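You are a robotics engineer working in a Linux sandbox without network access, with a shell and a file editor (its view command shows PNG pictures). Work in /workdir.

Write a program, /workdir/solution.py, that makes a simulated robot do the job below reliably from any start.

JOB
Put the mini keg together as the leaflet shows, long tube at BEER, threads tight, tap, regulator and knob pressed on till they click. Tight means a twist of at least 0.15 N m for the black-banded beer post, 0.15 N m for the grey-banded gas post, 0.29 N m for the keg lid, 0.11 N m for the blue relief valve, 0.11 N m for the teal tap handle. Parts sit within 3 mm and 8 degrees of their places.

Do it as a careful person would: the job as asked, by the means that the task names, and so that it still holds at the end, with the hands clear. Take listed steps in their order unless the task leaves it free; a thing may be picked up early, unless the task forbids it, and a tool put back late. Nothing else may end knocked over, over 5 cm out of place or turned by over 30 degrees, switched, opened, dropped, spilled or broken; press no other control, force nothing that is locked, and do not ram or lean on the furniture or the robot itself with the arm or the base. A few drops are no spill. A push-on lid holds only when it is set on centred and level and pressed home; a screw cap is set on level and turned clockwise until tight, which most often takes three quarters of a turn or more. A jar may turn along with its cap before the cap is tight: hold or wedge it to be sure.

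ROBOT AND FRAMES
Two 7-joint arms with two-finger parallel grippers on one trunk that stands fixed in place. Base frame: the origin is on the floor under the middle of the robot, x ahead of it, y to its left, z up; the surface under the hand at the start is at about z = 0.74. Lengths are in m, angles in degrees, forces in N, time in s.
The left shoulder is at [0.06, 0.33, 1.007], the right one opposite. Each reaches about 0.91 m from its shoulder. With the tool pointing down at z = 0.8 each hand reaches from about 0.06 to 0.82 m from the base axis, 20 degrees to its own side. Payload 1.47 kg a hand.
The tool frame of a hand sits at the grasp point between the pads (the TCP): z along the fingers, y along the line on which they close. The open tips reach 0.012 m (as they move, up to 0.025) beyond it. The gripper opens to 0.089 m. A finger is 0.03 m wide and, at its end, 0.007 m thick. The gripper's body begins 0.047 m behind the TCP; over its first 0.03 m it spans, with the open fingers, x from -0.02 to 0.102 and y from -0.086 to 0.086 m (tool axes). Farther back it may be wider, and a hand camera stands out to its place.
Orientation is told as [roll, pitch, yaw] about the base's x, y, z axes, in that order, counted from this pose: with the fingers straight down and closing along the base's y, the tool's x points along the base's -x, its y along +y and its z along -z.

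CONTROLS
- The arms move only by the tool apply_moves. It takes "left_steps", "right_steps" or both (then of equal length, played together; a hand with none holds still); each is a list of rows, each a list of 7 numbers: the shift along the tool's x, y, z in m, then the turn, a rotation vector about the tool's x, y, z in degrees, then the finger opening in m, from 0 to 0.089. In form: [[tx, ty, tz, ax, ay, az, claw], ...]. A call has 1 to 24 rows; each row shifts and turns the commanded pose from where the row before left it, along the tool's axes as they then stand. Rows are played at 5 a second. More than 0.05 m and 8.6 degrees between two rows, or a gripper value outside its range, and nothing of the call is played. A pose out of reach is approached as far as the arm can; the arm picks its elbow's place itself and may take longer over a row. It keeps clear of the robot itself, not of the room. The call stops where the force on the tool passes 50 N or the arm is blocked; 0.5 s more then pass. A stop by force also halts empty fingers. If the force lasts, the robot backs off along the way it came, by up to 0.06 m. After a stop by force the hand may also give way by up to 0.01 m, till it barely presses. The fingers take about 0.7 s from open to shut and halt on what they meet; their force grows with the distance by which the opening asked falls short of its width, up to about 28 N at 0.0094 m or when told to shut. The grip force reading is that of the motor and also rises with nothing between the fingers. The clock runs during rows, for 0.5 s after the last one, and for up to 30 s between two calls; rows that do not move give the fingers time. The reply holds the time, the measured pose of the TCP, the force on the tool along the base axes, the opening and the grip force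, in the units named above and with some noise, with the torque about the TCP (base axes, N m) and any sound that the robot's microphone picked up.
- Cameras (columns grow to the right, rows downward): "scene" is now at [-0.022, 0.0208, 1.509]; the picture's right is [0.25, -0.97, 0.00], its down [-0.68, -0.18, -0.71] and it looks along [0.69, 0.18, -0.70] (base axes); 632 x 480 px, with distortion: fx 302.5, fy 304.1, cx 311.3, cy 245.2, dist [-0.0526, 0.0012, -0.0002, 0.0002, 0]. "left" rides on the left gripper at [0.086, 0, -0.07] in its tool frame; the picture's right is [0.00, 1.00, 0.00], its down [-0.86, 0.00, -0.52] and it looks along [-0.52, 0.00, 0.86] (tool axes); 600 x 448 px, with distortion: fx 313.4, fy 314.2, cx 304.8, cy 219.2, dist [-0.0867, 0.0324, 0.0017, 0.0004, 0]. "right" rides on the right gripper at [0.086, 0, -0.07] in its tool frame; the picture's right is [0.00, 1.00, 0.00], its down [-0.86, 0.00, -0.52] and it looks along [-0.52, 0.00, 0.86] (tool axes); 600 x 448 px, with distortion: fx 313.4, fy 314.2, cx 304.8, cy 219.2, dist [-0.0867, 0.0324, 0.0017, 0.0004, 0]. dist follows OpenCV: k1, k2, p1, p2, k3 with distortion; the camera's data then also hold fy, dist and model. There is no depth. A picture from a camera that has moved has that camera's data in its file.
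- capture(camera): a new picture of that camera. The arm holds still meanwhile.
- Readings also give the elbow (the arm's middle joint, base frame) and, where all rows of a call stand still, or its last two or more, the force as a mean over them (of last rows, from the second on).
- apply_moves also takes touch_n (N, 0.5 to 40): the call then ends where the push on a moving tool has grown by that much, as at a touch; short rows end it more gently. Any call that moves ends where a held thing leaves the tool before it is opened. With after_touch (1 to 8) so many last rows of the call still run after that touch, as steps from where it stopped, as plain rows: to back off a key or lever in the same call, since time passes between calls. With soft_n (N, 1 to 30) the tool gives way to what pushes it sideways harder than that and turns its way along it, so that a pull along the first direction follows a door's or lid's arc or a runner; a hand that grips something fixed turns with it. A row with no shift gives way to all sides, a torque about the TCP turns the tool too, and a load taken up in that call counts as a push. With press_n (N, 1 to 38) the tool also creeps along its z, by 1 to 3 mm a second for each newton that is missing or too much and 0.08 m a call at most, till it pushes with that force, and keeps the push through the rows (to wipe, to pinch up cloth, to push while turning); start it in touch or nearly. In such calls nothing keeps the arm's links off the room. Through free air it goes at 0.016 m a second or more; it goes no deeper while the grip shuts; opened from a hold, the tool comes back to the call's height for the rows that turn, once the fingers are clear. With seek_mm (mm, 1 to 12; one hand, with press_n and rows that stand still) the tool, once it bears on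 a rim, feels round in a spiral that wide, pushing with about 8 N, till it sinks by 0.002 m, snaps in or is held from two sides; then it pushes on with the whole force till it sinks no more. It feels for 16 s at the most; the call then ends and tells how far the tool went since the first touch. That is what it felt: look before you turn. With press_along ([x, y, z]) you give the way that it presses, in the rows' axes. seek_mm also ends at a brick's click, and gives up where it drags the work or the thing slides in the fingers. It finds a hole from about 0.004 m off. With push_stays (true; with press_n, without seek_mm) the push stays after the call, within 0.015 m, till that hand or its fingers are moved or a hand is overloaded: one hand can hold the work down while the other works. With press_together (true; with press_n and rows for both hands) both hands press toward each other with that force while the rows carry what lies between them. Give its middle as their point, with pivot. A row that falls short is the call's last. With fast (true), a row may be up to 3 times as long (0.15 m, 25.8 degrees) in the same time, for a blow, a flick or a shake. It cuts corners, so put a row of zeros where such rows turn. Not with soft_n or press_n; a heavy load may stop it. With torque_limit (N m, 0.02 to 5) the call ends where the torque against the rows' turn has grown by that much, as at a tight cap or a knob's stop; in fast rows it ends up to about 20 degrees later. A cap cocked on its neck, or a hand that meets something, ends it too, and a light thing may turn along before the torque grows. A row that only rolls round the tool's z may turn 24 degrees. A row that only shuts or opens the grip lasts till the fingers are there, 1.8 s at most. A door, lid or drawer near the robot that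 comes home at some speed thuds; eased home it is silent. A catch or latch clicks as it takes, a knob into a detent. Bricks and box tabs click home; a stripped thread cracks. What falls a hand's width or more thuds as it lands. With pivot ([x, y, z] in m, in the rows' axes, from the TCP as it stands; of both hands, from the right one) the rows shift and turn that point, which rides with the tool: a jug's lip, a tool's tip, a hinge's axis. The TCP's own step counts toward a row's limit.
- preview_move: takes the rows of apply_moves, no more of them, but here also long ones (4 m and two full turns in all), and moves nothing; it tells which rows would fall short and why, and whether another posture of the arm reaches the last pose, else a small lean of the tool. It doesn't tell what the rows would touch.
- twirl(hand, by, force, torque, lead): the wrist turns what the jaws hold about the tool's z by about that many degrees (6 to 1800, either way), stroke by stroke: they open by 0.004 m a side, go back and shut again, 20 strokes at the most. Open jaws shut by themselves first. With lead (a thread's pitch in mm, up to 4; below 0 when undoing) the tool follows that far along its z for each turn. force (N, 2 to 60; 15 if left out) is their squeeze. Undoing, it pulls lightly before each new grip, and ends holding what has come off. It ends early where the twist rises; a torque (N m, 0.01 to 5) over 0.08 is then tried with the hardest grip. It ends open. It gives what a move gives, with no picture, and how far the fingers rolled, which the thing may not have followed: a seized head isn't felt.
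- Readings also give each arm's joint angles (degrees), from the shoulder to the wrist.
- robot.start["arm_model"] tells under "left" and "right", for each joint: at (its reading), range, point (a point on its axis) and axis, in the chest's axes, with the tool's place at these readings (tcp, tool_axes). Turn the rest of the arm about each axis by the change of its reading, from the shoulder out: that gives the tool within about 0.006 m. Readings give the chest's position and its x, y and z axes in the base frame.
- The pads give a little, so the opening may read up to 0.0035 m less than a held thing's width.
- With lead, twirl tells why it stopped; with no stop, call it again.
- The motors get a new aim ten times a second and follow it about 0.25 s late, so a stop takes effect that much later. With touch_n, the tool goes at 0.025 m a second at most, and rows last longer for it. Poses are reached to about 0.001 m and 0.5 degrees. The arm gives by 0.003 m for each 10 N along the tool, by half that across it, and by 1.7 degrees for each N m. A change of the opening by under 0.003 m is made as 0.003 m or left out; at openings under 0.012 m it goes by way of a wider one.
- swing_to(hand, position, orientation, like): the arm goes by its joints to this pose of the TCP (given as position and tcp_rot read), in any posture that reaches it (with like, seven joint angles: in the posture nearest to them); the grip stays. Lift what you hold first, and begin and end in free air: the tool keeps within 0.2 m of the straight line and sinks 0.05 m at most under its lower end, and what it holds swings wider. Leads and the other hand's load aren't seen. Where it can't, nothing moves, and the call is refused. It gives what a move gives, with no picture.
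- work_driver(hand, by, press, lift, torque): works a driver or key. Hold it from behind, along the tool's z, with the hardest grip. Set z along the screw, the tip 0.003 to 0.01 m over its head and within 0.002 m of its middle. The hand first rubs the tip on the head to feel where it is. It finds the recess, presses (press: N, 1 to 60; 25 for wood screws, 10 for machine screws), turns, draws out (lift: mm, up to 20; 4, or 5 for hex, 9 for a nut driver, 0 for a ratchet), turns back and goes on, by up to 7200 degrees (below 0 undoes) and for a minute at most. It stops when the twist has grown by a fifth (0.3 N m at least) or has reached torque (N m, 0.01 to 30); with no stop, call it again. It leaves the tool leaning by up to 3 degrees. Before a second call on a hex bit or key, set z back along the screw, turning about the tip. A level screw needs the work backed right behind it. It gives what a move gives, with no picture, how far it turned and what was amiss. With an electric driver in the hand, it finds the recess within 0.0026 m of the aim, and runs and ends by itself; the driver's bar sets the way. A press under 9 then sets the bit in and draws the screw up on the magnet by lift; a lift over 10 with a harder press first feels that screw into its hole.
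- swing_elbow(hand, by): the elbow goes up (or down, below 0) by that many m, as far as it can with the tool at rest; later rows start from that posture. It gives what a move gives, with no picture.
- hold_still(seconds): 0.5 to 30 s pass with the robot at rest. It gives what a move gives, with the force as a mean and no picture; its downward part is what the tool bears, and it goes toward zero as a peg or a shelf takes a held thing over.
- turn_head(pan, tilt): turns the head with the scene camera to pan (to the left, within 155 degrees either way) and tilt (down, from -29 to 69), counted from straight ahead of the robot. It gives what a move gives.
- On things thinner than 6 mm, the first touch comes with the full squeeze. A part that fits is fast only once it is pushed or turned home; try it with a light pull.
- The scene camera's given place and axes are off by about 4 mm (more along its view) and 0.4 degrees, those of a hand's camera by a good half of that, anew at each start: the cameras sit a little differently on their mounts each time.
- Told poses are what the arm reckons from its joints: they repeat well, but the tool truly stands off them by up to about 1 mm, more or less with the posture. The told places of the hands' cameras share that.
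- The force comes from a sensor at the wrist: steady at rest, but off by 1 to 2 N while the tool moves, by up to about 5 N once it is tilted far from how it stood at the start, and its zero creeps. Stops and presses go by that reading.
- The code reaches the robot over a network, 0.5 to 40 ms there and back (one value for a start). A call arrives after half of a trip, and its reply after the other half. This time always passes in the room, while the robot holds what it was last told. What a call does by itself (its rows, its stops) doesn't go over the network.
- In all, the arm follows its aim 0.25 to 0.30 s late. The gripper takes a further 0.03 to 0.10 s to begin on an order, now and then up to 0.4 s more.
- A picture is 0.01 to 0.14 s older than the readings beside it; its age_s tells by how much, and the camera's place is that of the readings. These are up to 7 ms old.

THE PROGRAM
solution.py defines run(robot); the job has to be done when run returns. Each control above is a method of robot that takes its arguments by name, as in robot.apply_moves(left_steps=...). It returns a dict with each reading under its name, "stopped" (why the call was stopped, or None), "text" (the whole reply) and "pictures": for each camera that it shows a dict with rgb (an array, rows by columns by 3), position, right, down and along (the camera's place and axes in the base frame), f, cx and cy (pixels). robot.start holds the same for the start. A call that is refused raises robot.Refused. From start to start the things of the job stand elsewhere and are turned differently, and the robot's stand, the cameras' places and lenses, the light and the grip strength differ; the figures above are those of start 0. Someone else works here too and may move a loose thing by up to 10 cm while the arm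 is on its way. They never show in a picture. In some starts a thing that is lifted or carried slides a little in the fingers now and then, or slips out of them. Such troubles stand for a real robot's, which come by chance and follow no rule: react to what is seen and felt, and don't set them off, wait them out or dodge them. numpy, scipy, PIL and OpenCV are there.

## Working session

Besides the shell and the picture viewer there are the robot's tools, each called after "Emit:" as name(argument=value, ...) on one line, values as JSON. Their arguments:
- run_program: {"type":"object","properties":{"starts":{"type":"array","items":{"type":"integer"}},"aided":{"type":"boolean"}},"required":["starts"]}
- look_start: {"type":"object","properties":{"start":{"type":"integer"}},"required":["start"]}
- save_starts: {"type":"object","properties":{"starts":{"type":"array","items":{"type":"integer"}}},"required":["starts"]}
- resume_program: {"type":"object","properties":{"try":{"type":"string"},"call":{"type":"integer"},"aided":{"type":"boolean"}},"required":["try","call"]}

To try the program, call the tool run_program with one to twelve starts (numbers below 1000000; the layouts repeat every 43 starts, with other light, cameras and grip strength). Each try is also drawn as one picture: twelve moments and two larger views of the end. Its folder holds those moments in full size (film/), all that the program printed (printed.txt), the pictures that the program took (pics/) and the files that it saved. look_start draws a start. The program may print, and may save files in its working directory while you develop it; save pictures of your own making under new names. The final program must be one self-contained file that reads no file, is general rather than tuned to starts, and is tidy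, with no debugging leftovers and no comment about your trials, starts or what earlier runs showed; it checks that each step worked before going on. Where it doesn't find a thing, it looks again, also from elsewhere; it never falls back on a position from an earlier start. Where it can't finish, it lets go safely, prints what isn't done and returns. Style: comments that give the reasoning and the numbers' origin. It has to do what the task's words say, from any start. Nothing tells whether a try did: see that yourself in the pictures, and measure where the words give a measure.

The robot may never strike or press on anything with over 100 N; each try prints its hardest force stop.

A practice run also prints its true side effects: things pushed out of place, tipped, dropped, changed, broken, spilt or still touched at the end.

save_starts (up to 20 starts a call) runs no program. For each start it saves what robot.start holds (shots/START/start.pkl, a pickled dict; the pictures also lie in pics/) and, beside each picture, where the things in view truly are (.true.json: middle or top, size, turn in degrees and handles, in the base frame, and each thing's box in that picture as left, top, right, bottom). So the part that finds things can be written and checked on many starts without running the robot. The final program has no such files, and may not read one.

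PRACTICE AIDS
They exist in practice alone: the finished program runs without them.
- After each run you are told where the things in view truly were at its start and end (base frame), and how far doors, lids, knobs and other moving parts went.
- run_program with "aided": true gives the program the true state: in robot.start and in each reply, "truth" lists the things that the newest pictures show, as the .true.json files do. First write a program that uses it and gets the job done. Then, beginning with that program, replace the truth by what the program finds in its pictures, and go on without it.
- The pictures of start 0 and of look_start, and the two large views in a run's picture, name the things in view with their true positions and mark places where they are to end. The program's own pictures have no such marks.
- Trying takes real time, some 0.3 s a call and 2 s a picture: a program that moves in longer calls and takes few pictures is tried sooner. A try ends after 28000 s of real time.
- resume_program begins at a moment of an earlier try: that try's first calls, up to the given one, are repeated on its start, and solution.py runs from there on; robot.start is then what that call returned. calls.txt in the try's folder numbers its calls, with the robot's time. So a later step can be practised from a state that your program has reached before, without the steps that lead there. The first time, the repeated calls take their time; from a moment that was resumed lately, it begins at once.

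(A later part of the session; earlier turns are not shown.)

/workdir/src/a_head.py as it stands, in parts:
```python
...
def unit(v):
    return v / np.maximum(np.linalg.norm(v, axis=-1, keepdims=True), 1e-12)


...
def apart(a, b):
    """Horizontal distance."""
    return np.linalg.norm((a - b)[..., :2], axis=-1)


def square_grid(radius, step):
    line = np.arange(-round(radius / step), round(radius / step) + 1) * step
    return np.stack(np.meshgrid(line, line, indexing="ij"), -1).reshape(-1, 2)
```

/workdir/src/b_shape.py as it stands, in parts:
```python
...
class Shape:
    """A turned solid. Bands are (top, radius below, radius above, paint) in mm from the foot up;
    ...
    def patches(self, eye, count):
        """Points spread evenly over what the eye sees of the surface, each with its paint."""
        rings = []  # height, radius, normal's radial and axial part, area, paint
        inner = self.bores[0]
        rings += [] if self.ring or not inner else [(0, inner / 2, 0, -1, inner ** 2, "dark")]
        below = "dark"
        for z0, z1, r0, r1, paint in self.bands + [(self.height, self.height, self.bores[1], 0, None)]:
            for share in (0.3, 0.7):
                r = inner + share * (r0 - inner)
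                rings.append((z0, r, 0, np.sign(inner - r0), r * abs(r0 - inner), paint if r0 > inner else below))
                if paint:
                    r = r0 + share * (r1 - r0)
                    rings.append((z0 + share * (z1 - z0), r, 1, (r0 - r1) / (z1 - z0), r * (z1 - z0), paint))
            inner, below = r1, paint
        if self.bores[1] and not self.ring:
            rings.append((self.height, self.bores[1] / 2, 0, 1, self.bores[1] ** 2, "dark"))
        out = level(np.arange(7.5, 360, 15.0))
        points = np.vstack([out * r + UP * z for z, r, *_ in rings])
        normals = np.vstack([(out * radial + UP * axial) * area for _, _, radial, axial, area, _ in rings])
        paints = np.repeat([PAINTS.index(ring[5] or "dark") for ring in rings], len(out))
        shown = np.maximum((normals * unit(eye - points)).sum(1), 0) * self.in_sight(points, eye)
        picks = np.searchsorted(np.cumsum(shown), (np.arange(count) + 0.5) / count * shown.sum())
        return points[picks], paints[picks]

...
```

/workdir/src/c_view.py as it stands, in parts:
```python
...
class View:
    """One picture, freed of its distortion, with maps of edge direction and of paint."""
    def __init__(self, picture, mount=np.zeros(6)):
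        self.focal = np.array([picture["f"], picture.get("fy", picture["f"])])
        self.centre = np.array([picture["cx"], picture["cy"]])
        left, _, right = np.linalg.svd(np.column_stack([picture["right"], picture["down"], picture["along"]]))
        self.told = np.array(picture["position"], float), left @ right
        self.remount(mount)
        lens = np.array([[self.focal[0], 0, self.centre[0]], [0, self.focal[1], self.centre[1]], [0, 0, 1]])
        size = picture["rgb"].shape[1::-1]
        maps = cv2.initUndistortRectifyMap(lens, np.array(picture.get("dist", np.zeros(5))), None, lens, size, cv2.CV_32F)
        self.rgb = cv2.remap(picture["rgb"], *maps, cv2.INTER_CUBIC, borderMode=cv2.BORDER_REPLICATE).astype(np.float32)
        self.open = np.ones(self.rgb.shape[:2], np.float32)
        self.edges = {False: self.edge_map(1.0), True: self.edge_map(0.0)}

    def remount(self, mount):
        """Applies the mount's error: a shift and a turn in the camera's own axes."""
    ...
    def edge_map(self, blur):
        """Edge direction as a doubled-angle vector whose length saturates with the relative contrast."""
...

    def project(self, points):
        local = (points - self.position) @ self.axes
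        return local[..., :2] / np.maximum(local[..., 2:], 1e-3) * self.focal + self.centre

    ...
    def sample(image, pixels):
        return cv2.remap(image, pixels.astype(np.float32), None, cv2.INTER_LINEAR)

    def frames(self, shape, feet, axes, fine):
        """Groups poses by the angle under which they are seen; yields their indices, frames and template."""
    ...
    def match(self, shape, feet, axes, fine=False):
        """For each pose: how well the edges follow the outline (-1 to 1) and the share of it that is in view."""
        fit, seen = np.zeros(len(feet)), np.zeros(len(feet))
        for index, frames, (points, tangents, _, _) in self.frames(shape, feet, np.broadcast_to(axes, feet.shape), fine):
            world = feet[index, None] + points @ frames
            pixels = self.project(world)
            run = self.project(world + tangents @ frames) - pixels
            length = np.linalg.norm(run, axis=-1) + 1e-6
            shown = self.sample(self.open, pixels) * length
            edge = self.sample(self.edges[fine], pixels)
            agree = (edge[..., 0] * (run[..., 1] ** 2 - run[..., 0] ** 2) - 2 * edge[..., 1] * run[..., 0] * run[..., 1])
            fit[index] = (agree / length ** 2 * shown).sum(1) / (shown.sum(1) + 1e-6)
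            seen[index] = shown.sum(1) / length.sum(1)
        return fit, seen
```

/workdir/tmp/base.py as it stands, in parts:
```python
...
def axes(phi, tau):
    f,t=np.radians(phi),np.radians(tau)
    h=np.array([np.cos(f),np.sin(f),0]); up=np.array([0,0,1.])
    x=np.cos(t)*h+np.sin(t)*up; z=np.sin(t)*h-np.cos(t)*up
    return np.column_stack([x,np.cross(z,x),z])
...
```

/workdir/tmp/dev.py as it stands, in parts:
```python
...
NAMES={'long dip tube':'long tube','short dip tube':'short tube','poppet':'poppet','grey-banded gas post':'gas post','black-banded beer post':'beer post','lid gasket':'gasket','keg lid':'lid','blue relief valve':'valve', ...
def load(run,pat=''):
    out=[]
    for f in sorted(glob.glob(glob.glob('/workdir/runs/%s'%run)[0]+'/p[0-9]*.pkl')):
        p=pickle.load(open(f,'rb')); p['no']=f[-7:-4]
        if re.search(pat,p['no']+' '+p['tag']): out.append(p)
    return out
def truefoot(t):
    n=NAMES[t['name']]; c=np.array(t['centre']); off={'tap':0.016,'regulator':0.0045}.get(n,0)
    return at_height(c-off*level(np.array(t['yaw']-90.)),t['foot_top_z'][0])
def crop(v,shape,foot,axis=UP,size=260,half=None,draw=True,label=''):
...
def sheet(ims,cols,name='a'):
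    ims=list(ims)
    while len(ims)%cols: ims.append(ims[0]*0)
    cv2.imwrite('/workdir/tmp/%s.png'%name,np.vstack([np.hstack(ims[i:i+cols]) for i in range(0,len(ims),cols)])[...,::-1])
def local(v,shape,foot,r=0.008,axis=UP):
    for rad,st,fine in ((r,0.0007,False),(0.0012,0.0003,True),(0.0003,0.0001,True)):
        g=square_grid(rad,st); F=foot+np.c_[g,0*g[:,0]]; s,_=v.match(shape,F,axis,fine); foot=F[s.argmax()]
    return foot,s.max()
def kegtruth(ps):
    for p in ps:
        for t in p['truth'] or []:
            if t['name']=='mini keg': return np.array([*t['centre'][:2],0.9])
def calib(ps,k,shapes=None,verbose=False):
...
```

View /workdir/tmp/a.png

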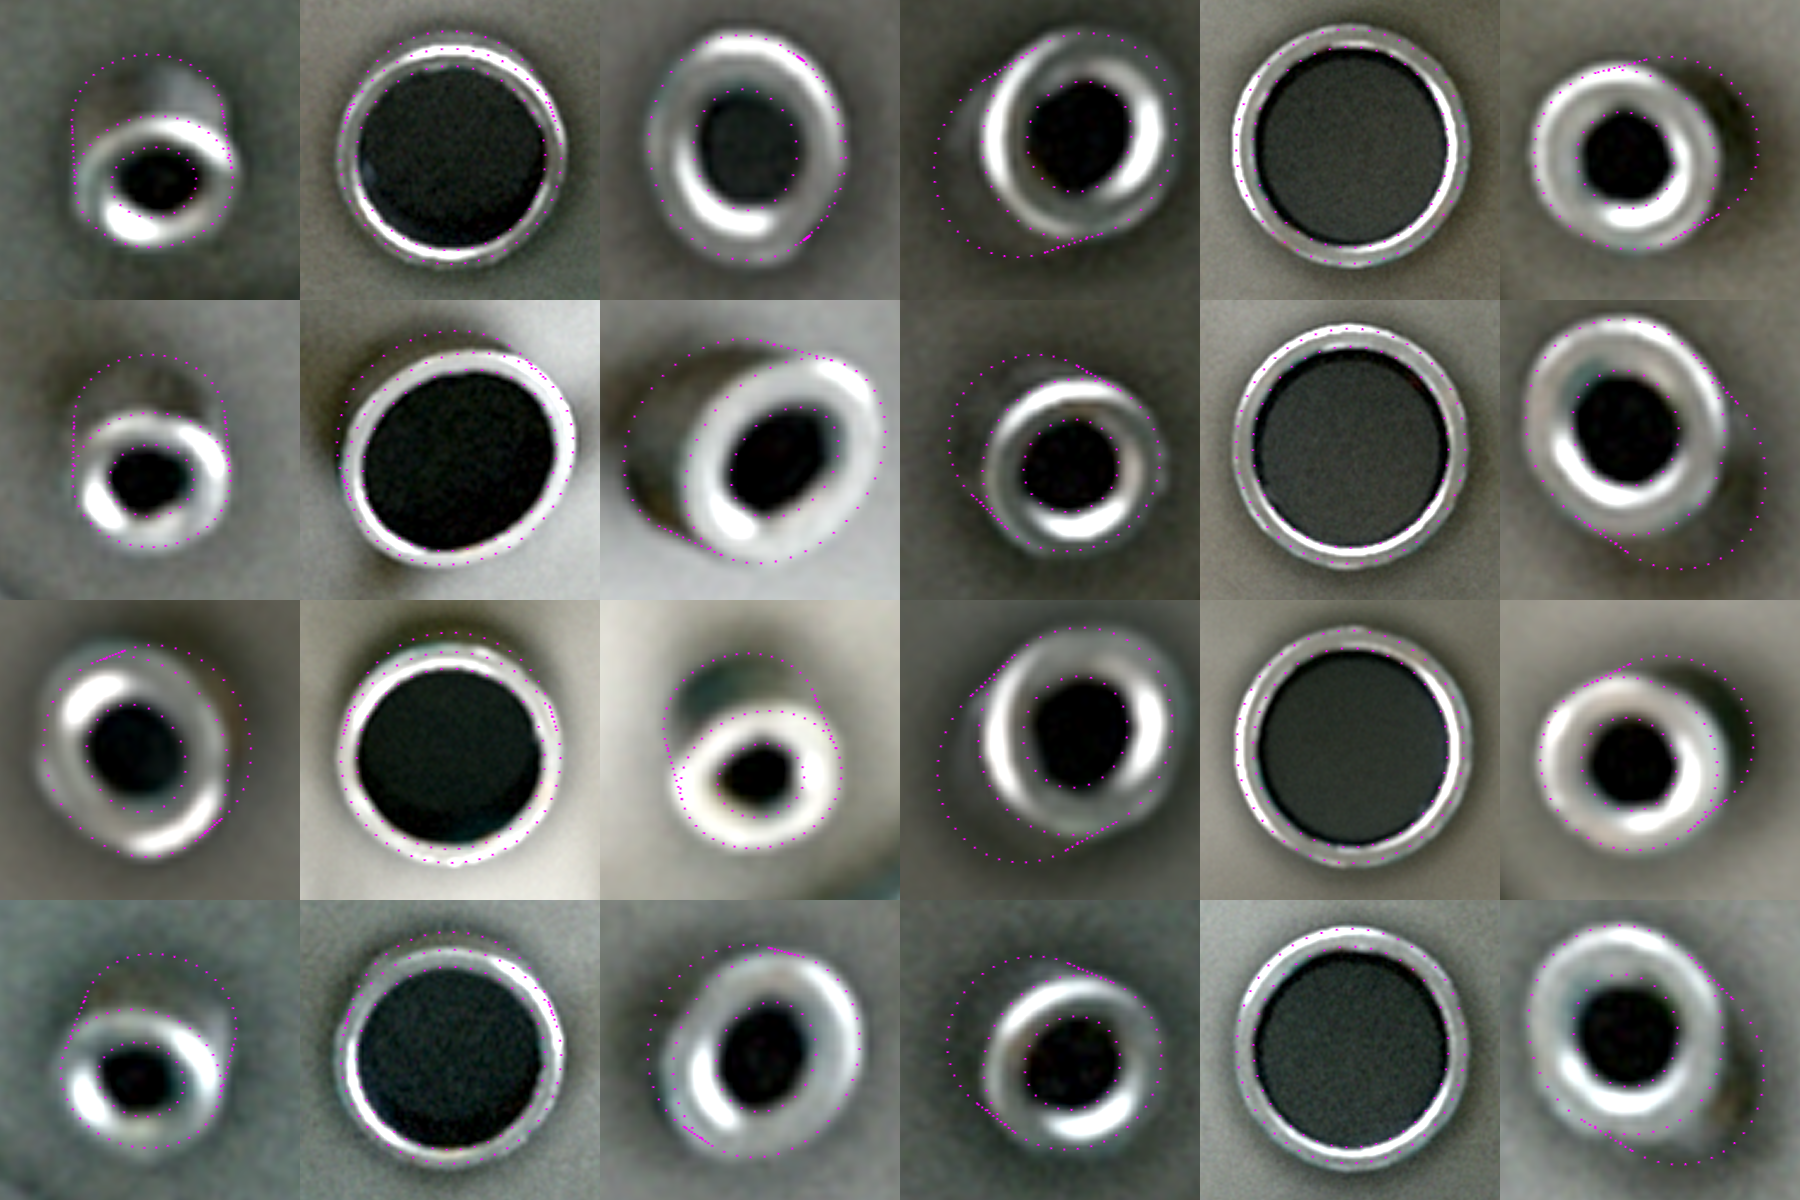

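```bash
cd /workdir; cat > tmp/t9.py <<'EOF'
exec(open('/workdir/tmp/dev.py').read())
D={}; data={}
for st in (0,2,11,19,26,27,21):
  allp=load('015_start%d'%st); T={}
  for p in allp:
    for t in p['truth']:
      if t['name'] in NAMES: T[(t['name'],tuple(t['centre']))]=t
  k=kegtruth(allp)
  for h in ('left','right'):
    m,kp,_=calib([p for p in allp if p['cam']==h and p['tag']=='keg'],k)
    data[st,h]=(m,kp)
    vs=[(View(p,m),p) for p in allp if p['cam']==h and p['tag']=='table']
    g=square_grid(0.2,0.01)+k[:2]+[0,0.25 if h=='left' else -0.25]; g=np.c_[g,0*g[:,0]+TABLE]; W=[]
    for v,p in vs:
      px=v.project(g); ok=(px[:,0]>0)&(px[:,0]<600)&(px[:,1]>0)&(px[:,1]<250); W.append(v.sample(v.rgb,px[None])[0][ok])
    W=np.vstack(W); L=np.log(W+4); wa,wb=np.median(L[:,0]-L[:,1]),np.median(L[:,2]-L[:,1]); wl=np.median(L.max(1))
    print(st,h,np.median(W,0),'%.2f %.2f'%(wa,wb))
    D.setdefault('wood',[]).append(np.c_[L[:,0]-L[:,1]-wa,L[:,2]-L[:,1]-wb,L.max(1)-wl][::8])
    for v,p in vs:
      for t in p['truth']:
        if t['name'] not in NAMES or t['tilt']>5: continue
        sh=SHAPES[NAMES[t['name']]]; f,s=local(v,sh,truefoot(t),0.004)
        px=v.project(f)
        if px[1]>260 and abs(px[0]-300)<150 or not(10<px[0]<590 and 10<px[1]<400): continue
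        for idx,fr,(P,_,Q,pa) in v.frames(sh,f[None],UP[None],True):
          c=v.sample(v.rgb,v.project(f+Q@fr[0])[None])[0]; L=np.log(c.clip(0)+4)
          for i in np.unique(pa):
            sel=pa==i
            if PAINTS[i]=='steel': sel=sel&(Q[:,2]>sh.height-1e-4)
            D.setdefault(NAMES[t['name']]+' '+PAINTS[i],[]).append(np.c_[L[:,0]-L[:,1]-wa,L[:,2]-L[:,1]-wb,L.max(1)-wl][sel])
pickle.dump(data,open('tmp/mounts.pkl','wb'))
for n in sorted(D):
    a=np.vstack(D[n])
    if len(a): print('%-20s %5d'%(n,len(a)),' | '.join(' '.join('%5.2f'%x for x in np.percentile(a[:,i],[10,30,50,70,90])) for i in range(3)))
EOF
python3 tmp/t9.py
```

```text
0 left [120.4424  95.0537  54.9961] 0.22 -0.51
0 right [79.9678 60.8125 23.271 ] 0.25 -0.81
2 left [133.0312  96.7808  51.8018] 0.31 -0.58
2 right [136.125  101.1953  51.4229] 0.29 -0.63
11 left [96.0742 69.0078 31.2441] 0.31 -0.72
11 right [96.562  70.6797 26.6719] 0.30 -0.87
19 left [160.7246 122.7188  74.9023] 0.27 -0.48
19 right [116.6709  85.3828  38.915 ] 0.30 -0.68
26 left [129.9922 105.6934  65.6875] 0.20 -0.44
26 right [84.7344 65.     27.7734] 0.26 -0.78
27 left [112.8916  85.3506  44.6655] 0.25 -0.58
27 right [97.9375 80.1328 40.6523] 0.19 -0.63
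21 left [136.1953 102.0098  59.7339] 0.24 -0.49
21 right [143.4297 115.2383  67.71  ] 0.22 -0.50
beer post dark         158 -0.24 -0.08  0.03  0.11  0.16 | -0.75 -0.39 -0.13  0.28  0.57 | -2.41 -1.75 -1.38 -1.05 -0.44
beer post steel        207 -0.27 -0.24 -0.22 -0.20 -0.16 |  0.28  0.41  0.48  0.54  0.64 | -1.09 -0.57 -0.42 -0.24  0.01
gas post dark           37 -0.30 -0.25 -0.20 -0.09  0.11 |  0.04  0.33  0.39  0.49  0.70 | -3.23 -2.55 -2.11 -1.37 -0.87
gas post grey          155 -0.25 -0.21 -0.15 -0.09 -0.02 | -0.15  0.24  0.36  0.47  0.63 | -2.22 -1.09 -0.75 -0.45 -0.23
gas post steel         232 -0.28 -0.24 -0.21 -0.19 -0.17 |  0.34  0.41  0.46  0.53  0.72 | -0.90 -0.61 -0.37 -0.24  0.18
gasket red             768  0.56  0.66  0.71  0.75  0.81 | -0.54 -0.38 -0.27 -0.17 -0.07 | -0.16 -0.03  0.04  0.09  0.16
handle teal           1152 -2.47 -2.12 -1.69 -0.97 -0.22 |  0.29  0.45  0.51  0.63  0.79 | -1.52 -0.73 -0.46 -0.25 -0.03
knob yellow            960 -0.10 -0.06 -0.05 -0.03 -0.00 | -2.24 -1.95 -1.76 -1.52 -0.25 | -0.52  0.01  0.28  0.40  0.52
lid dark                25 -0.25 -0.21 -0.12 -0.07  0.05 | -0.13  0.22  0.37  0.51  0.57 | -2.98 -2.22 -1.57 -1.46 -0.79
lid steel              998 -0.31 -0.27 -0.23 -0.20 -0.17 |  0.35  0.43  0.50  0.56  0.74 | -0.89 -0.76 -0.62 -0.40 -0.13
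long tube dark          32 -0.42 -0.25 -0.20 -0.08  0.10 | -0.03  0.21  0.40  0.49  0.58 | -3.51 -2.84 -2.54 -2.02 -1.74
long tube steel        190 -0.25 -0.23 -0.21 -0.20 -0.19 |  0.39  0.43  0.47  0.50  0.56 | -3.51 -0.55 -0.38 -0.09  0.36
poppet white          1680 -0.22 -0.20 -0.19 -0.17 -0.13 |  0.32  0.38  0.41  0.45  0.54 | -0.13  0.18  0.33  0.45  0.57
regulator grey         247 -0.24 -0.17 -0.10 -0.04  0.04 | -0.30  0.01  0.24  0.39  0.57 | -1.60 -1.07 -0.73 -0.42 -0.13
regulator yellow        42 -0.30 -0.02  0.02  0.06  0.10 | -1.58 -1.17 -0.86 -0.05  0.68 | -3.41 -0.64 -0.47 -0.22 -0.08
short tube dark         69 -0.40 -0.26 -0.21 -0.14 -0.06 |  0.18  0.31  0.39  0.43  0.50 | -3.11 -2.50 -2.13 -1.58 -0.98
short tube steel       438 -0.26 -0.24 -0.22 -0.20 -0.17 |  0.36  0.42  0.45  0.50  0.58 | -0.77 -0.47 -0.32 -0.05  0.21
tap dark               361 -0.11  0.05  0.11  0.19  0.30 | -0.73 -0.41 -0.16  0.13  0.51 | -2.43 -1.97 -1.65 -1.35 -0.72
tap steel               35 -0.26 -0.19 -0.17 -0.12 -0.09 |  0.21  0.40  0.49  0.57  0.67 | -0.94 -0.47 -0.28 -0.24 -0.08
valve blue            1392 -1.99 -1.68 -1.25 -0.78 -0.23 |  0.45  1.16  1.26  1.42  1.54 | -0.79 -0.52 -0.28 -0.05  0.26
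wood                  6675 -0.05 -0.02  0.00  0.03  0.11 | -0.70 -0.21 -0.00  0.10  0.22 | -0.68 -0.26  0.00  0.17  0.31
```

```bash
cd /workdir; cat > tmp/t10.py <<'EOF'
exec(open('/workdir/tmp/dev.py').read())
ims=[]
for run,pat in (('013*','knob over|tw|end|handle over|knob left|regulator left|tap left'),('008*','tap|regul'),('011*','tap|regul')):
  for p in load(run,pat):
    v=View(p)
    for t in p['truth']:
      n=NAMES.get(t['name'])
      if n in('tap','regulator') and t['tilt']<3:
        f=truefoot(t); d=np.linalg.norm(f-v.position); px=v.project(f+UP*0.04)
        if d<0.24 and 30<px[0]<570 and 30<px[1]<290:
          ims.append(crop(v,SHAPES[n],f,size=300,half=0.055/d*313,draw=False,label=run+p['no']))
print(len(ims)); sheet(ims[:24],6)
EOF
python3 tmp/t10.py
```

```text
31
```

View /workdir/tmp/a.png

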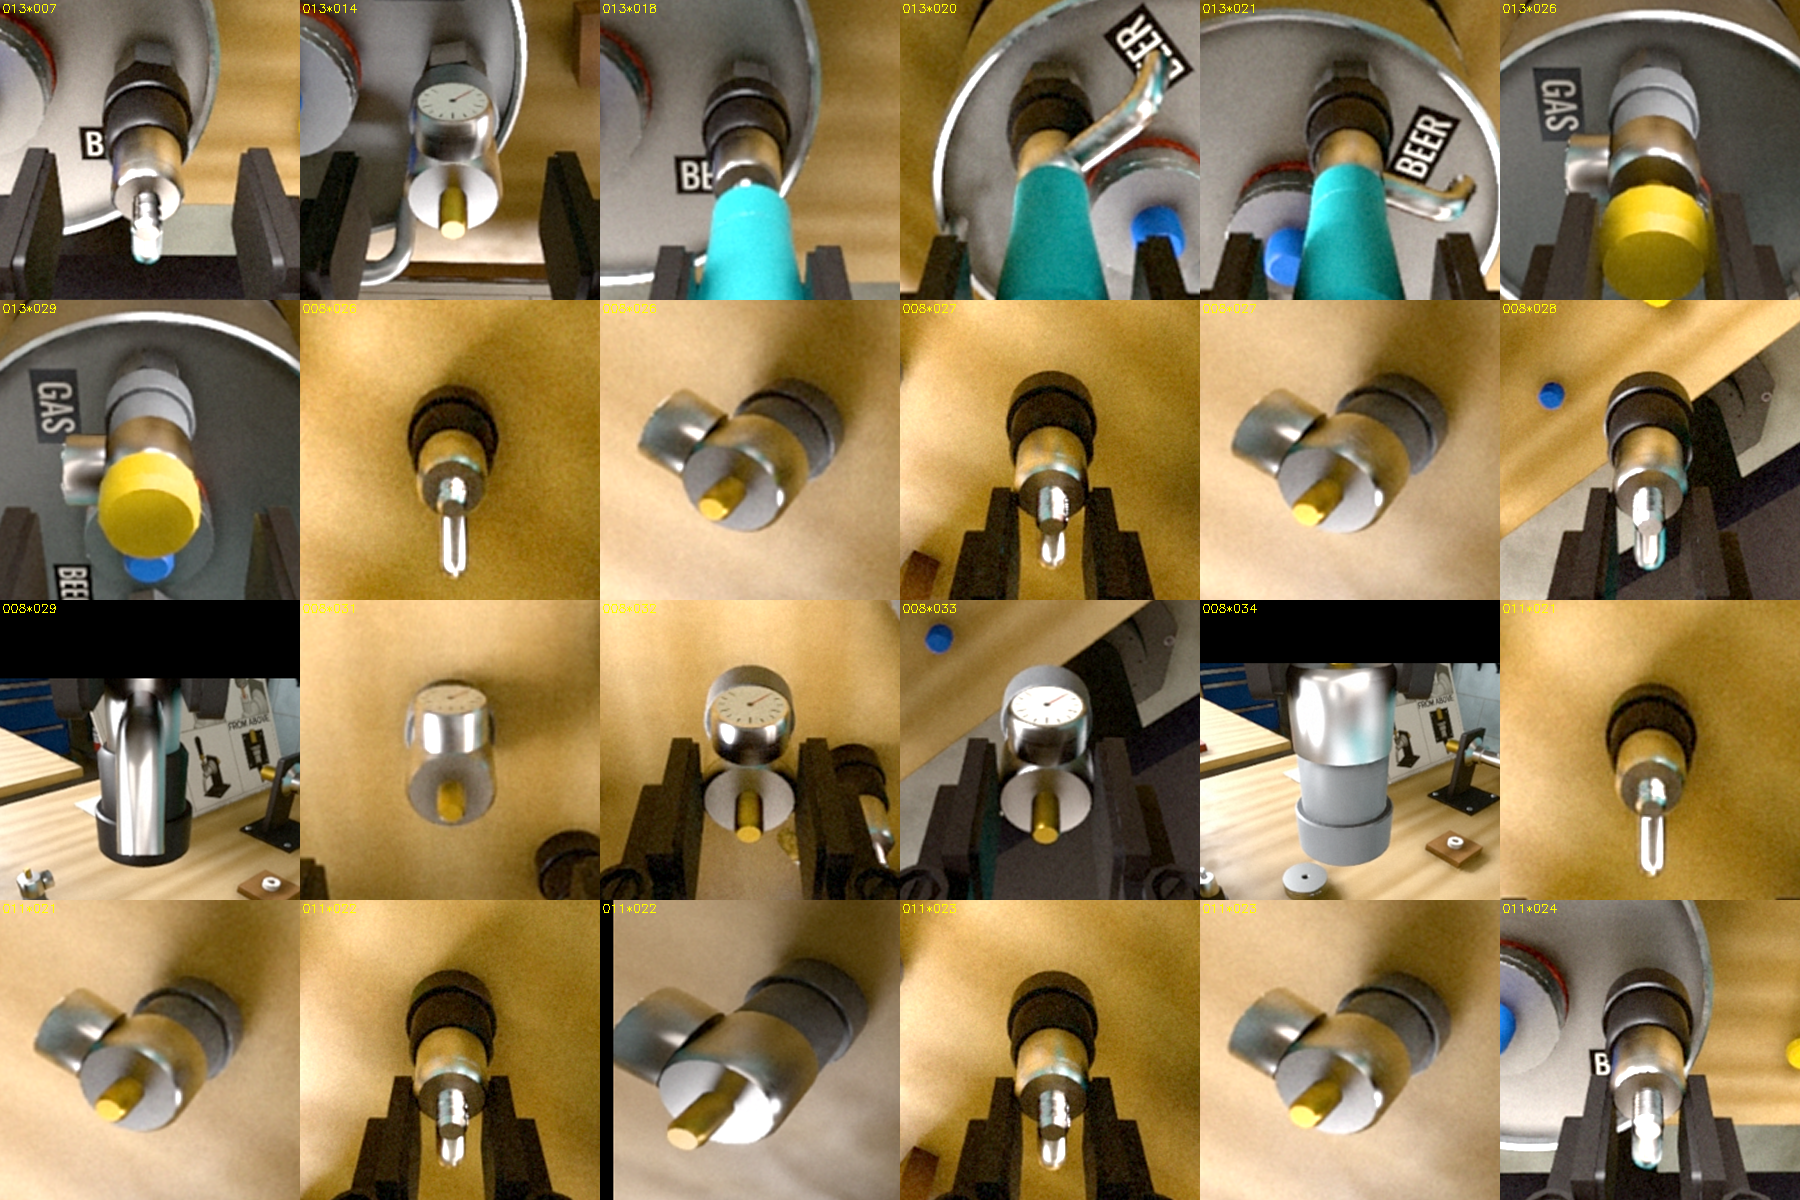

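```bash
cd /workdir; cat > src/b2_grip.py <<'EOF'


def tip_depth(gap):
    """How far the finger tips reach beyond the TCP: they ride on 55 mm links, 12 mm beyond it when open."""
    return np.sqrt(0.055 ** 2 - (gap / 2 - 0.009) ** 2) - 0.030


def finger_boxes(gap):
    """The fingers as boxes (low corner, high corner) in the tool frame, measured from the pad's face and tip."""
    boxes = []
    for half, inner, outer, back, front in ((15, 0, 7, 10, 0), (15, 0, 11, 38, 10), (11, 1, 15, 52, 38),
                                            (11, 3, 24, 66, 52), (13, 3, 42, 100, 66)):
        box = np.array([[-half, inner, -back], [half, outer, -front]]) * MM + [0, gap / 2, tip_depth(gap)]
        boxes += [box, np.sort(box * [1, -1, 1], axis=0)]
    return boxes


# The palm, the two steps of the gripper's body, the box on its back, the camera, the wrist.
BODY_BOXES = np.array([[[-20, -20, -80], [20, 20, -47]], [[-30, -52, -110], [30, 52, -80]],
                       [[-38, -52, -160], [38, 52, -110]], [[-55, -16, -118], [-30, 16, -80]],
                       [[30, -46, -115], [112, 46, -62]], [[-55, -55, -290], [55, 55, -160]]]) * MM


def corners(box):
    return np.stack(np.meshgrid(*box.T), -1).reshape(-1, 3)
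EOF
sed -i 's/\[a-c\]_\*/[a-c]*_*/' tmp/dev.py; mv src/b_shape.py src/b1_shape.py; cat > tmp/t11.py <<'EOF'
exec(open('/workdir/tmp/dev.py').read())
ims=[]
def frame_of(rpy): return Rotation.from_euler('xyz', rpy, degrees=True).as_matrix() @ np.diag([-1.,1,-1])
ps=[load('015_start19','012')[0],load('013*','025')[0],load('011*','keg lid lifted')[0],load('008*','poppet side')[0],load('008*','lid side')[0],load('006*','019')[0]]
for p in ps:
    v=View(p); im=(255*(v.rgb.clip(0,255)/255)**0.5).astype(np.uint8)
    for h in ('left','right'):
      r=p['read']; R=frame_of(r[h+'_tcp_rot'])
      for b in finger_boxes(r[h+'_finger_gap'])+list(BODY_BOXES):
        W=corners(b)@R.T+r[h+'_position']
        if ((W-v.position)@v.axes[:,2]).min()<0.01: continue
        cv2.polylines(im,[cv2.convexHull(v.project(W).astype(np.int32))],True,(255,0,255))
    ims.append(im)
sheet(ims,3)
EOF
python3 tmp/t11.py
```

```text
(no output)
```

View /workdir/tmp/a.png

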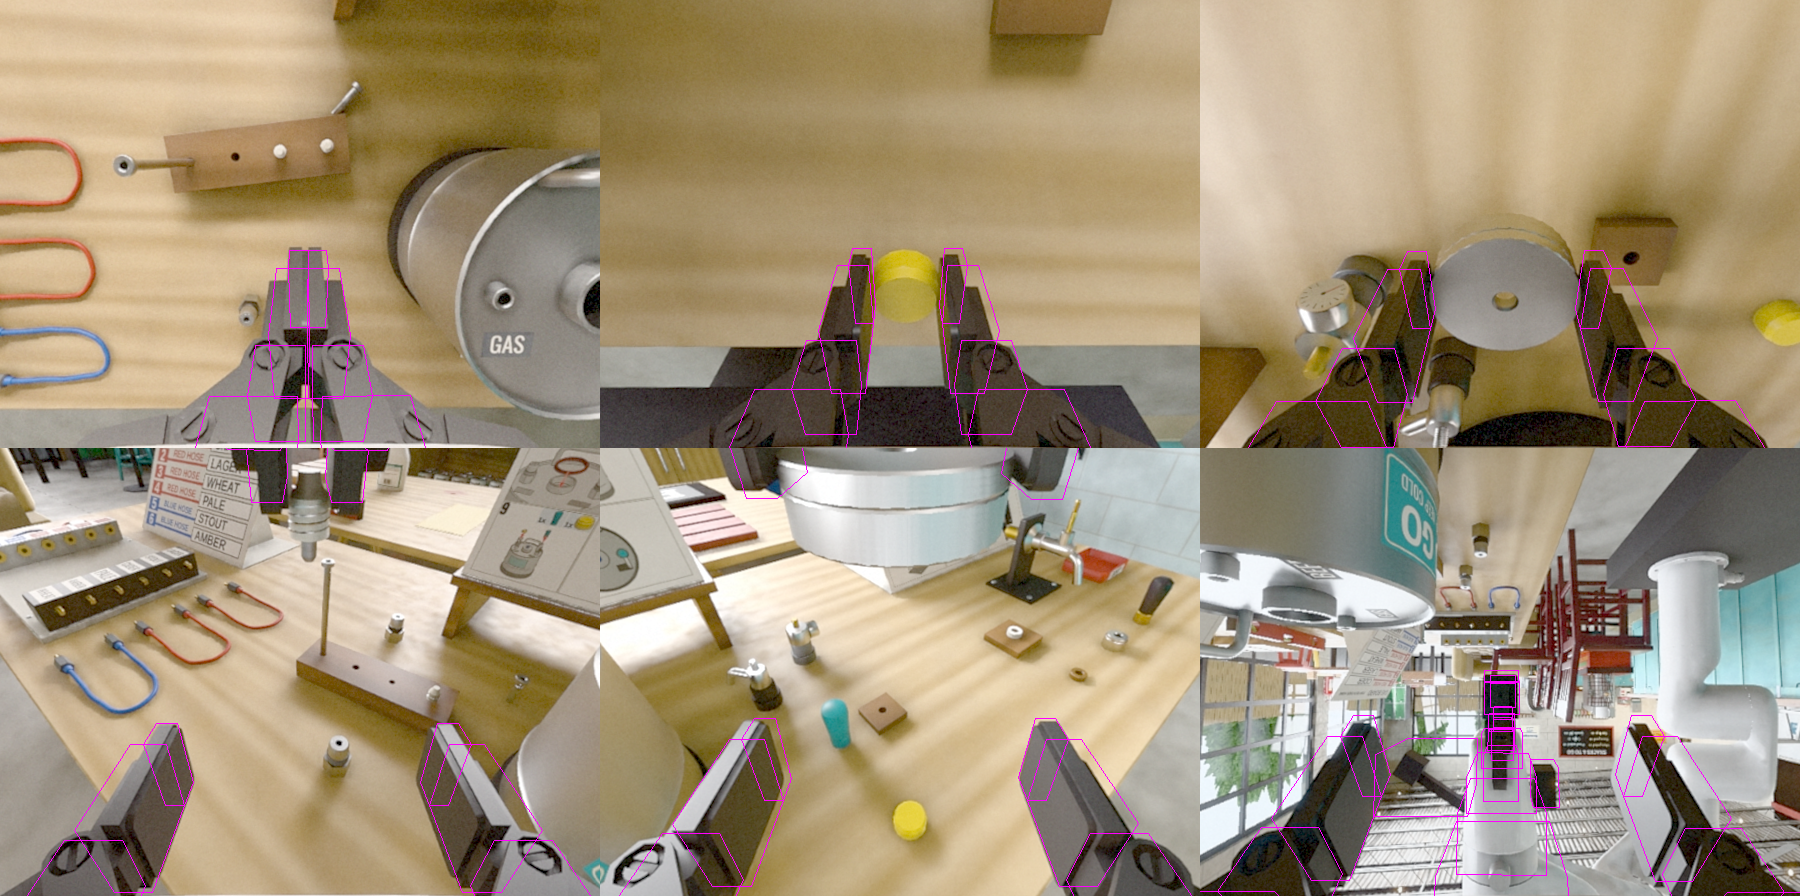

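```bash
cd /workdir; python3 - <<'EOF'
import re
s=open('src/b2_grip.py').read()
s=s.replace("(11, 1, 15, 52, 38),\n                                            (11, 3, 24, 66, 52), (13, 3, 42, 100, 66))","(12, 1, 18, 50, 38),\n                                            (13, 3, 32, 64, 50), (15, 3, 48, 100, 64))")
open('src/b2_grip.py','w').write(s)
s=open('src/b1_shape.py').read()
s=s.replace("return points[picks], paints[picks]","return points[picks], unit(normals[picks]), paints[picks]").replace("each with its paint","with normals and paints")
s+='''# What sticks out sideways: its shape, how far from the axis it begins and at what height.
NOSES = {"tap": (Shape([(30, 4, 4, "steel")]), 11 * MM, 42 * MM),
         "regulator": (Shape([(11, 11, 11, "steel")]), 14 * MM, 41 * MM)}
'''
open('src/b1_shape.py','w').write(s)
s=open('src/c_view.py').read()
s=s.replace("        self.edges = {False: self.edge_map(1.0), True: self.edge_map(0.0)}\n","        self.edges = {False: self.edge_map(1.0), True: self.edge_map(0.0)}\n        self.paints = self.paint_maps()\n")
s=s.replace("    def project(self, points):",'''    def paint_maps(self):
        """How much each pixel looks like each of PAINTS. In log colour ratios the wood lies at
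        red/green 0.25 and blue/green -0.6, bare metal near 0 and 0; light is relative to the surroundings."""
        logs = np.log(cv2.GaussianBlur(self.rgb, (0, 0), 0.7).clip(0) + 4)
        red, blue = logs[..., 0] - logs[..., 1], logs[..., 2] - logs[..., 1]
        light = logs.max(2)
        around = cv2.medianBlur(cv2.resize(light * 45, None, fx=0.25, fy=0.25).astype(np.uint8), 25)
        self.light = light = light - cv2.resize(around, light.shape[::-1]) / np.float32(45)

        def ramp(value, low, high):
            return np.clip((value - low) / (high - low), 0, 1)

        plain = ramp(blue, -0.42, -0.2) * ramp(blue, 0.45, 0.25) * ramp(abs(red), 0.3, 0.18)
        return np.stack([plain * ramp(light, -1.8, -1.3), ramp(light, -0.45, -1.0),
                         np.maximum(plain, ramp(light, -0.2, -0.6) * ramp(red, 0.4, 0.3)), plain * ramp(light, -0.2, 0.15),
                         ramp(red, 0.6, 0.8), ramp(blue, 0.2, 0.45) * ramp(red, -0.1, -0.35),
                         ramp(red, -0.25, -0.55) * ramp(abs(blue), 0.45, 0.25),
                         ramp(blue, -1.0, -1.5) * ramp(light, -0.25, 0.05) * ramp(red, 0.45, 0.33)])

    def hide(self, points):
        """Leaves the outline of these points out of all matching."""
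        cv2.fillConvexPoly(self.open, cv2.convexHull(self.project(points).clip(-5e3, 5e3).astype(np.int32)), 0)

    def project(self, points):''')
s=s.replace("(points, tangents, _, _)","(points, tangents, *_)")
s+='''
    def colour(self, shape, feet, axes):
        """For each pose, the share of the surface that has the right paint. Polished steel mirrors
        the wood from its sides, so it counts only where it faces up."""
        share = np.zeros(len(feet))
        height, width = self.open.shape
        for index, frames, (_, _, points, normals, paints) in self.frames(shape, feet, np.broadcast_to(axes, feet.shape), False):
            pixels = np.round(self.project(feet[index, None] + points @ frames)).astype(int)
            column, row = pixels[..., 0].clip(0, width - 1), pixels[..., 1].clip(0, height - 1)
            weight = np.where((paints == 0) & (frames[:, :, 2] @ normals.T < 0.7), 0, self.open[row, column])
            weight *= (column == pixels[..., 0]) & (row == pixels[..., 1])
            share[index] = (self.paints[paints, row, column] * weight).sum(1) / (weight.sum(1) + 0.3)
        return share
'''
open('src/c_view.py','w').write(s)
EOF
cat >> tmp/dev.py <<'EOF'
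def frame_of(rpy): return Rotation.from_euler('xyz', rpy, degrees=True).as_matrix() @ np.diag([-1.,1,-1])
def handview(p,m):
    v=View(p,m); r=p['read']; h=p['cam']; R=frame_of(r[h+'_tcp_rot'])
    for b in finger_boxes(r[h+'_finger_gap']): v.hide(corners(b+np.array([[-1],[1]])*0.001)@R.T+r[h+'_position'])
    return v
def alltruth(ps):
    T={}
    for p in ps:
        for t in p['truth']:
            if t['name'] in NAMES: T[(t['name'],tuple(t['centre']))]=t
    return list(T.values())
EOF
cat > tmp/t12.py <<'EOF'
exec(open('/workdir/tmp/dev.py').read())
M=pickle.load(open('tmp/mounts.pkl','rb'))
def behind(v,pts,k):
    # share of sight lines that cross the keg
    d=v.position-pts; t=np.clip((0.908-pts[:,2])/d[:,2],0,1)
    u=np.clip(((k-pts)[:,:2]*d[:,:2]).sum(1)/((d[:,:2]**2).sum(1)+1e-9),0,t)
    return apart(pts+d*u[:,None],k)<0.102
def judge(vs,sh,F,k,detail=False):
    S=0;W=0;E=0;C=0
    for v in vs:
        e,seen=v.match(sh,F,UP); c=v.colour(sh,F,UP); w=(seen>0.6)*seen*~behind(v,F+UP*sh.height*0.8,k)
        S=S+w*e*c; W=W+w; E=E+w*e; C=C+w*c
    return (S/(W+0.3),E/(W+1e-6),C/(W+1e-6),W) if detail else S/(W+0.3)
R={}
for st in (0,2,11,19,26,27,21):
  allp=load('015_start%d'%st); T=alltruth(allp); k=kegtruth(allp)
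  vs=[handview(p,M[st,p['cam']][0]) for p in allp if p['tag']=='table']; t0=time.time()
  for n,sh in SHAPES.items():
    z={'long tube':0.748,'poppet':0.76}.get(n,TABLE)
    g=square_grid(0.48,0.004); g=g[(abs(g[:,0])<0.26)&(np.hypot(*g.T)>0.105)]; F=np.c_[g+k[:2],0*g[:,0]+z]
    c=np.zeros(len(F))
    for v in vs:
        px=v.project(F); ok=np.flatnonzero((px>-20).all(1)&(px<[620,460]).all(1)); c[ok]=np.maximum(c[ok],v.colour(sh,F[ok],UP)*~behind(v,F[ok]+UP*sh.height*0.8,k))
    F=F[c>0.3]; F=(F[:,None]+np.array([[1,1,0],[1,-1,0],[-1,1,0],[-1,-1,0]])*0.001).reshape(-1,3)
    s=judge(vs,sh,F,k); peaks=[]
    for i in range(5):
        f=F[s.argmax()]; g=square_grid(0.0015,0.0005); G=f+np.c_[g,0*g[:,0]]; o=judge(vs,sh,G,k,True); j=o[0].argmax(); peaks.append((G[j],[x[j] for x in o])); s[apart(F,f)<0.02]=-1
    for f,o in peaks:
        t=min(T,key=lambda t:apart(truefoot(t),f)); d=apart(truefoot(t),f); lab=NAMES[t['name']] if d<0.012 else 'other(%.2f,%.2f)'%tuple((f-k)[:2])
        R.setdefault(n,[]).append((st,lab,d,o,len(F)))
  print(st,time.time()-t0)
for n in R:
    tr=[r for r in R[n] if r[1]==n]; fa=sorted([r for r in R[n] if r[1]!=n],key=lambda r:-r[3][0])[:5]
    print(n,R[n][0][4],'TRUE',' '.join('%d:%.2f(e%.2f c%.2f %.1fmm)'%(r[0],*r[3][:3],r[2]*1000) for r in sorted(tr,key=lambda r:r[3][0])[:4]),len(tr)); print('     FALSE',' '.join('%d:%s %.2f(e%.2f c%.2f)'%(r[0],r[1],*r[3][:3]) for r in fa))
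EOF
python3 tmp/t12.py
```

```text
0 20.259379386901855
2 17.33162569999695
11 14.305291652679443
19 13.496522665023804
26 22.829240322113037
27 18.733011722564697
21 21.342965602874756
long tube 23844 TRUE 26:0.48(e0.59 c0.93 1.8mm) 21:0.49(e0.62 c0.93 0.0mm) 27:0.51(e0.61 c0.95 2.2mm) 0:0.51(e0.61 c0.95 0.5mm) 7
     FALSE 26:other(-0.13,0.11) 0.36(e0.50 c0.94) 11:other(-0.07,-0.44) 0.33(e0.46 c0.93) 26:other(-0.07,-0.44) 0.32(e0.45 c0.93) 27:other(-0.07,-0.44) 0.31(e0.46 c0.88) 26:other(0.01,-0.45) 0.29(e0.40 c0.94)
short tube 18176 TRUE 27:0.34(e0.40 c0.97 2.1mm) 0:0.38(e0.45 c0.97 0.7mm) 26:0.38(e0.45 c0.98 2.2mm) 2:0.39(e0.44 c0.95 1.1mm) 6
     FALSE 0:poppet 0.48(e0.64 c0.87) 27:poppet 0.46(e0.62 c0.86) 21:poppet 0.44(e0.59 c0.86) 0:poppet 0.44(e0.60 c0.85) 19:poppet 0.44(e0.62 c0.83)
poppet 11628 TRUE 11:0.49(e0.63 c0.90 1.1mm) 26:0.50(e0.59 c0.91 2.5mm) 26:0.50(e0.61 c0.88 2.5mm) 11:0.52(e0.69 c0.88 0.7mm) 14
     FALSE 11:other(0.24,-0.45) 0.24(e0.37 c0.97) 27:other(0.23,-0.45) 0.24(e0.36 c0.98) 19:other(0.04,-0.26) 0.21(e0.35 c0.70) 11:short tube 0.21(e0.47 c0.52) 26:other(0.23,-0.45) 0.17(e0.21 c0.97)
gas post 18280 TRUE 27:0.31(e0.48 c0.74 2.5mm) 21:0.32(e0.57 c0.66 0.7mm) 19:0.33(e0.52 c0.72 2.5mm) 0:0.35(e0.49 c0.78 1.4mm) 7
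     FALSE 0:beer post 0.42(e0.61 c0.75) 26:beer post 0.40(e0.66 c0.66) 19:beer post 0.38(e0.60 c0.68) 27:beer post 0.38(e0.62 c0.65) 2:beer post 0.35(e0.60 c0.67)
beer post 13340 TRUE 21:0.30(e0.63 c0.54 1.1mm) 2:0.40(e0.61 c0.76 0.7mm) 27:0.41(e0.62 c0.71 1.8mm) 11:0.42(e0.68 c0.68 1.8mm) 7
     FALSE 2:gas post 0.31(e0.51 c0.66) 26:gas post 0.31(e0.52 c0.63) 27:gas post 0.30(e0.48 c0.73) 11:gas post 0.30(e0.58 c0.56) 19:gas post 0.29(e0.52 c0.63)
gasket 176 TRUE 0:0.63(e0.78 c0.88 3.8mm) 2:0.63(e0.73 c0.95 0.5mm) 11:0.64(e0.79 c0.93 1.6mm) 27:0.64(e0.74 c0.93 1.1mm) 7
     FALSE 11:other(-0.04,0.48) 0.19(e0.45 c0.46) 19:other(-0.04,0.48) 0.18(e0.47 c0.42) 0:other(-0.04,0.48) 0.18(e0.42 c0.46) 26:other(-0.04,0.48) 0.17(e0.44 c0.43) 11:other(0.08,0.48) 0.17(e0.43 c0.46)
lid 16220 TRUE 19:0.33(e0.63 c0.51 2.5mm) 0:0.39(e0.62 c0.66 0.5mm) 21:0.58(e0.64 c0.98 1.0mm) 11:0.59(e0.70 c0.98 1.6mm) 7
     FALSE 26:other(0.21,-0.48) 0.22(e0.26 c0.98) 2:other(0.25,-0.03) 0.21(e0.38 c0.84) 11:other(0.24,0.20) 0.21(e0.37 c0.80) 2:other(0.21,-0.48) 0.20(e0.24 c0.98) 27:other(0.21,-0.48) 0.18(e0.21 c0.98)
valve 480 TRUE 0:0.58(e0.71 c0.88 2.1mm) 2:0.59(e0.74 c0.85 0.7mm) 11:0.62(e0.78 c0.85 2.0mm) 19:0.66(e0.80 c0.88 2.0mm) 7
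     FALSE 21:other(-0.17,0.46) 0.04(e0.14 c0.29) 26:other(-0.17,0.46) 0.04(e0.15 c0.29) 11:other(-0.17,0.46) 0.03(e0.13 c0.28) 27:other(-0.17,0.46) 0.03(e0.11 c0.26) 11:other(-0.19,-0.07) 0.03(e0.07 c0.11)
tap 6236 TRUE 19:0.17(e0.39 c0.50 1.0mm) 11:0.27(e0.49 c0.61 2.0mm) 0:0.29(e0.49 c0.64 1.0mm) 21:0.29(e0.54 c0.64 1.2mm) 7
     FALSE 26:regulator 0.32(e0.56 c0.66) 27:regulator 0.23(e0.38 c0.70) 2:beer post 0.14(e0.34 c0.48) 26:beer post 0.13(e0.35 c0.39) 0:beer post 0.13(e0.32 c0.44)
regulator 18844 TRUE 21:0.15(e0.48 c0.36 2.1mm) 11:0.15(e0.50 c0.39 1.4mm) 0:0.17(e0.38 c0.50 0.6mm) 19:0.19(e0.46 c0.47 1.7mm) 7
     FALSE 27:tap 0.26(e0.53 c0.59) 2:other(0.24,-0.03) 0.23(e0.36 c0.97) 26:tap 0.22(e0.48 c0.54) 26:other(0.12,-0.36) 0.20(e0.26 c0.88) 26:other(0.19,-0.46) 0.18(e0.23 c0.92)
handle 904 TRUE 19:0.49(e0.70 c0.81 1.1mm) 2:0.53(e0.72 c0.82 2.1mm) 21:0.54(e0.73 c0.79 1.1mm) 27:0.58(e0.74 c0.90 1.5mm) 7
     FALSE 21:other(-0.21,-0.01) 0.11(e0.24 c0.40) 2:other(-0.21,-0.03) 0.09(e0.19 c0.27) 2:other(-0.18,-0.06) 0.08(e0.14 c0.32) 21:other(-0.21,-0.03) 0.08(e0.19 c0.33) 27:other(0.13,0.03) 0.07(e0.13 c0.56)
knob 18532 TRUE 0:0.52(e0.63 c0.86 2.1mm) 19:0.55(e0.71 c0.82 1.6mm) 26:0.59(e0.69 c0.93 4.0mm) 21:0.60(e0.75 c0.87 1.6mm) 7
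     FALSE 27:other(0.16,0.01) 0.09(e0.21 c0.47) 21:other(0.07,-0.13) 0.08(e0.13 c0.73) 27:other(0.04,-0.12) 0.08(e0.11 c0.75) 21:other(0.11,-0.00) 0.07(e0.18 c0.47) 11:other(0.07,-0.13) 0.07(e0.09 c0.85)
```

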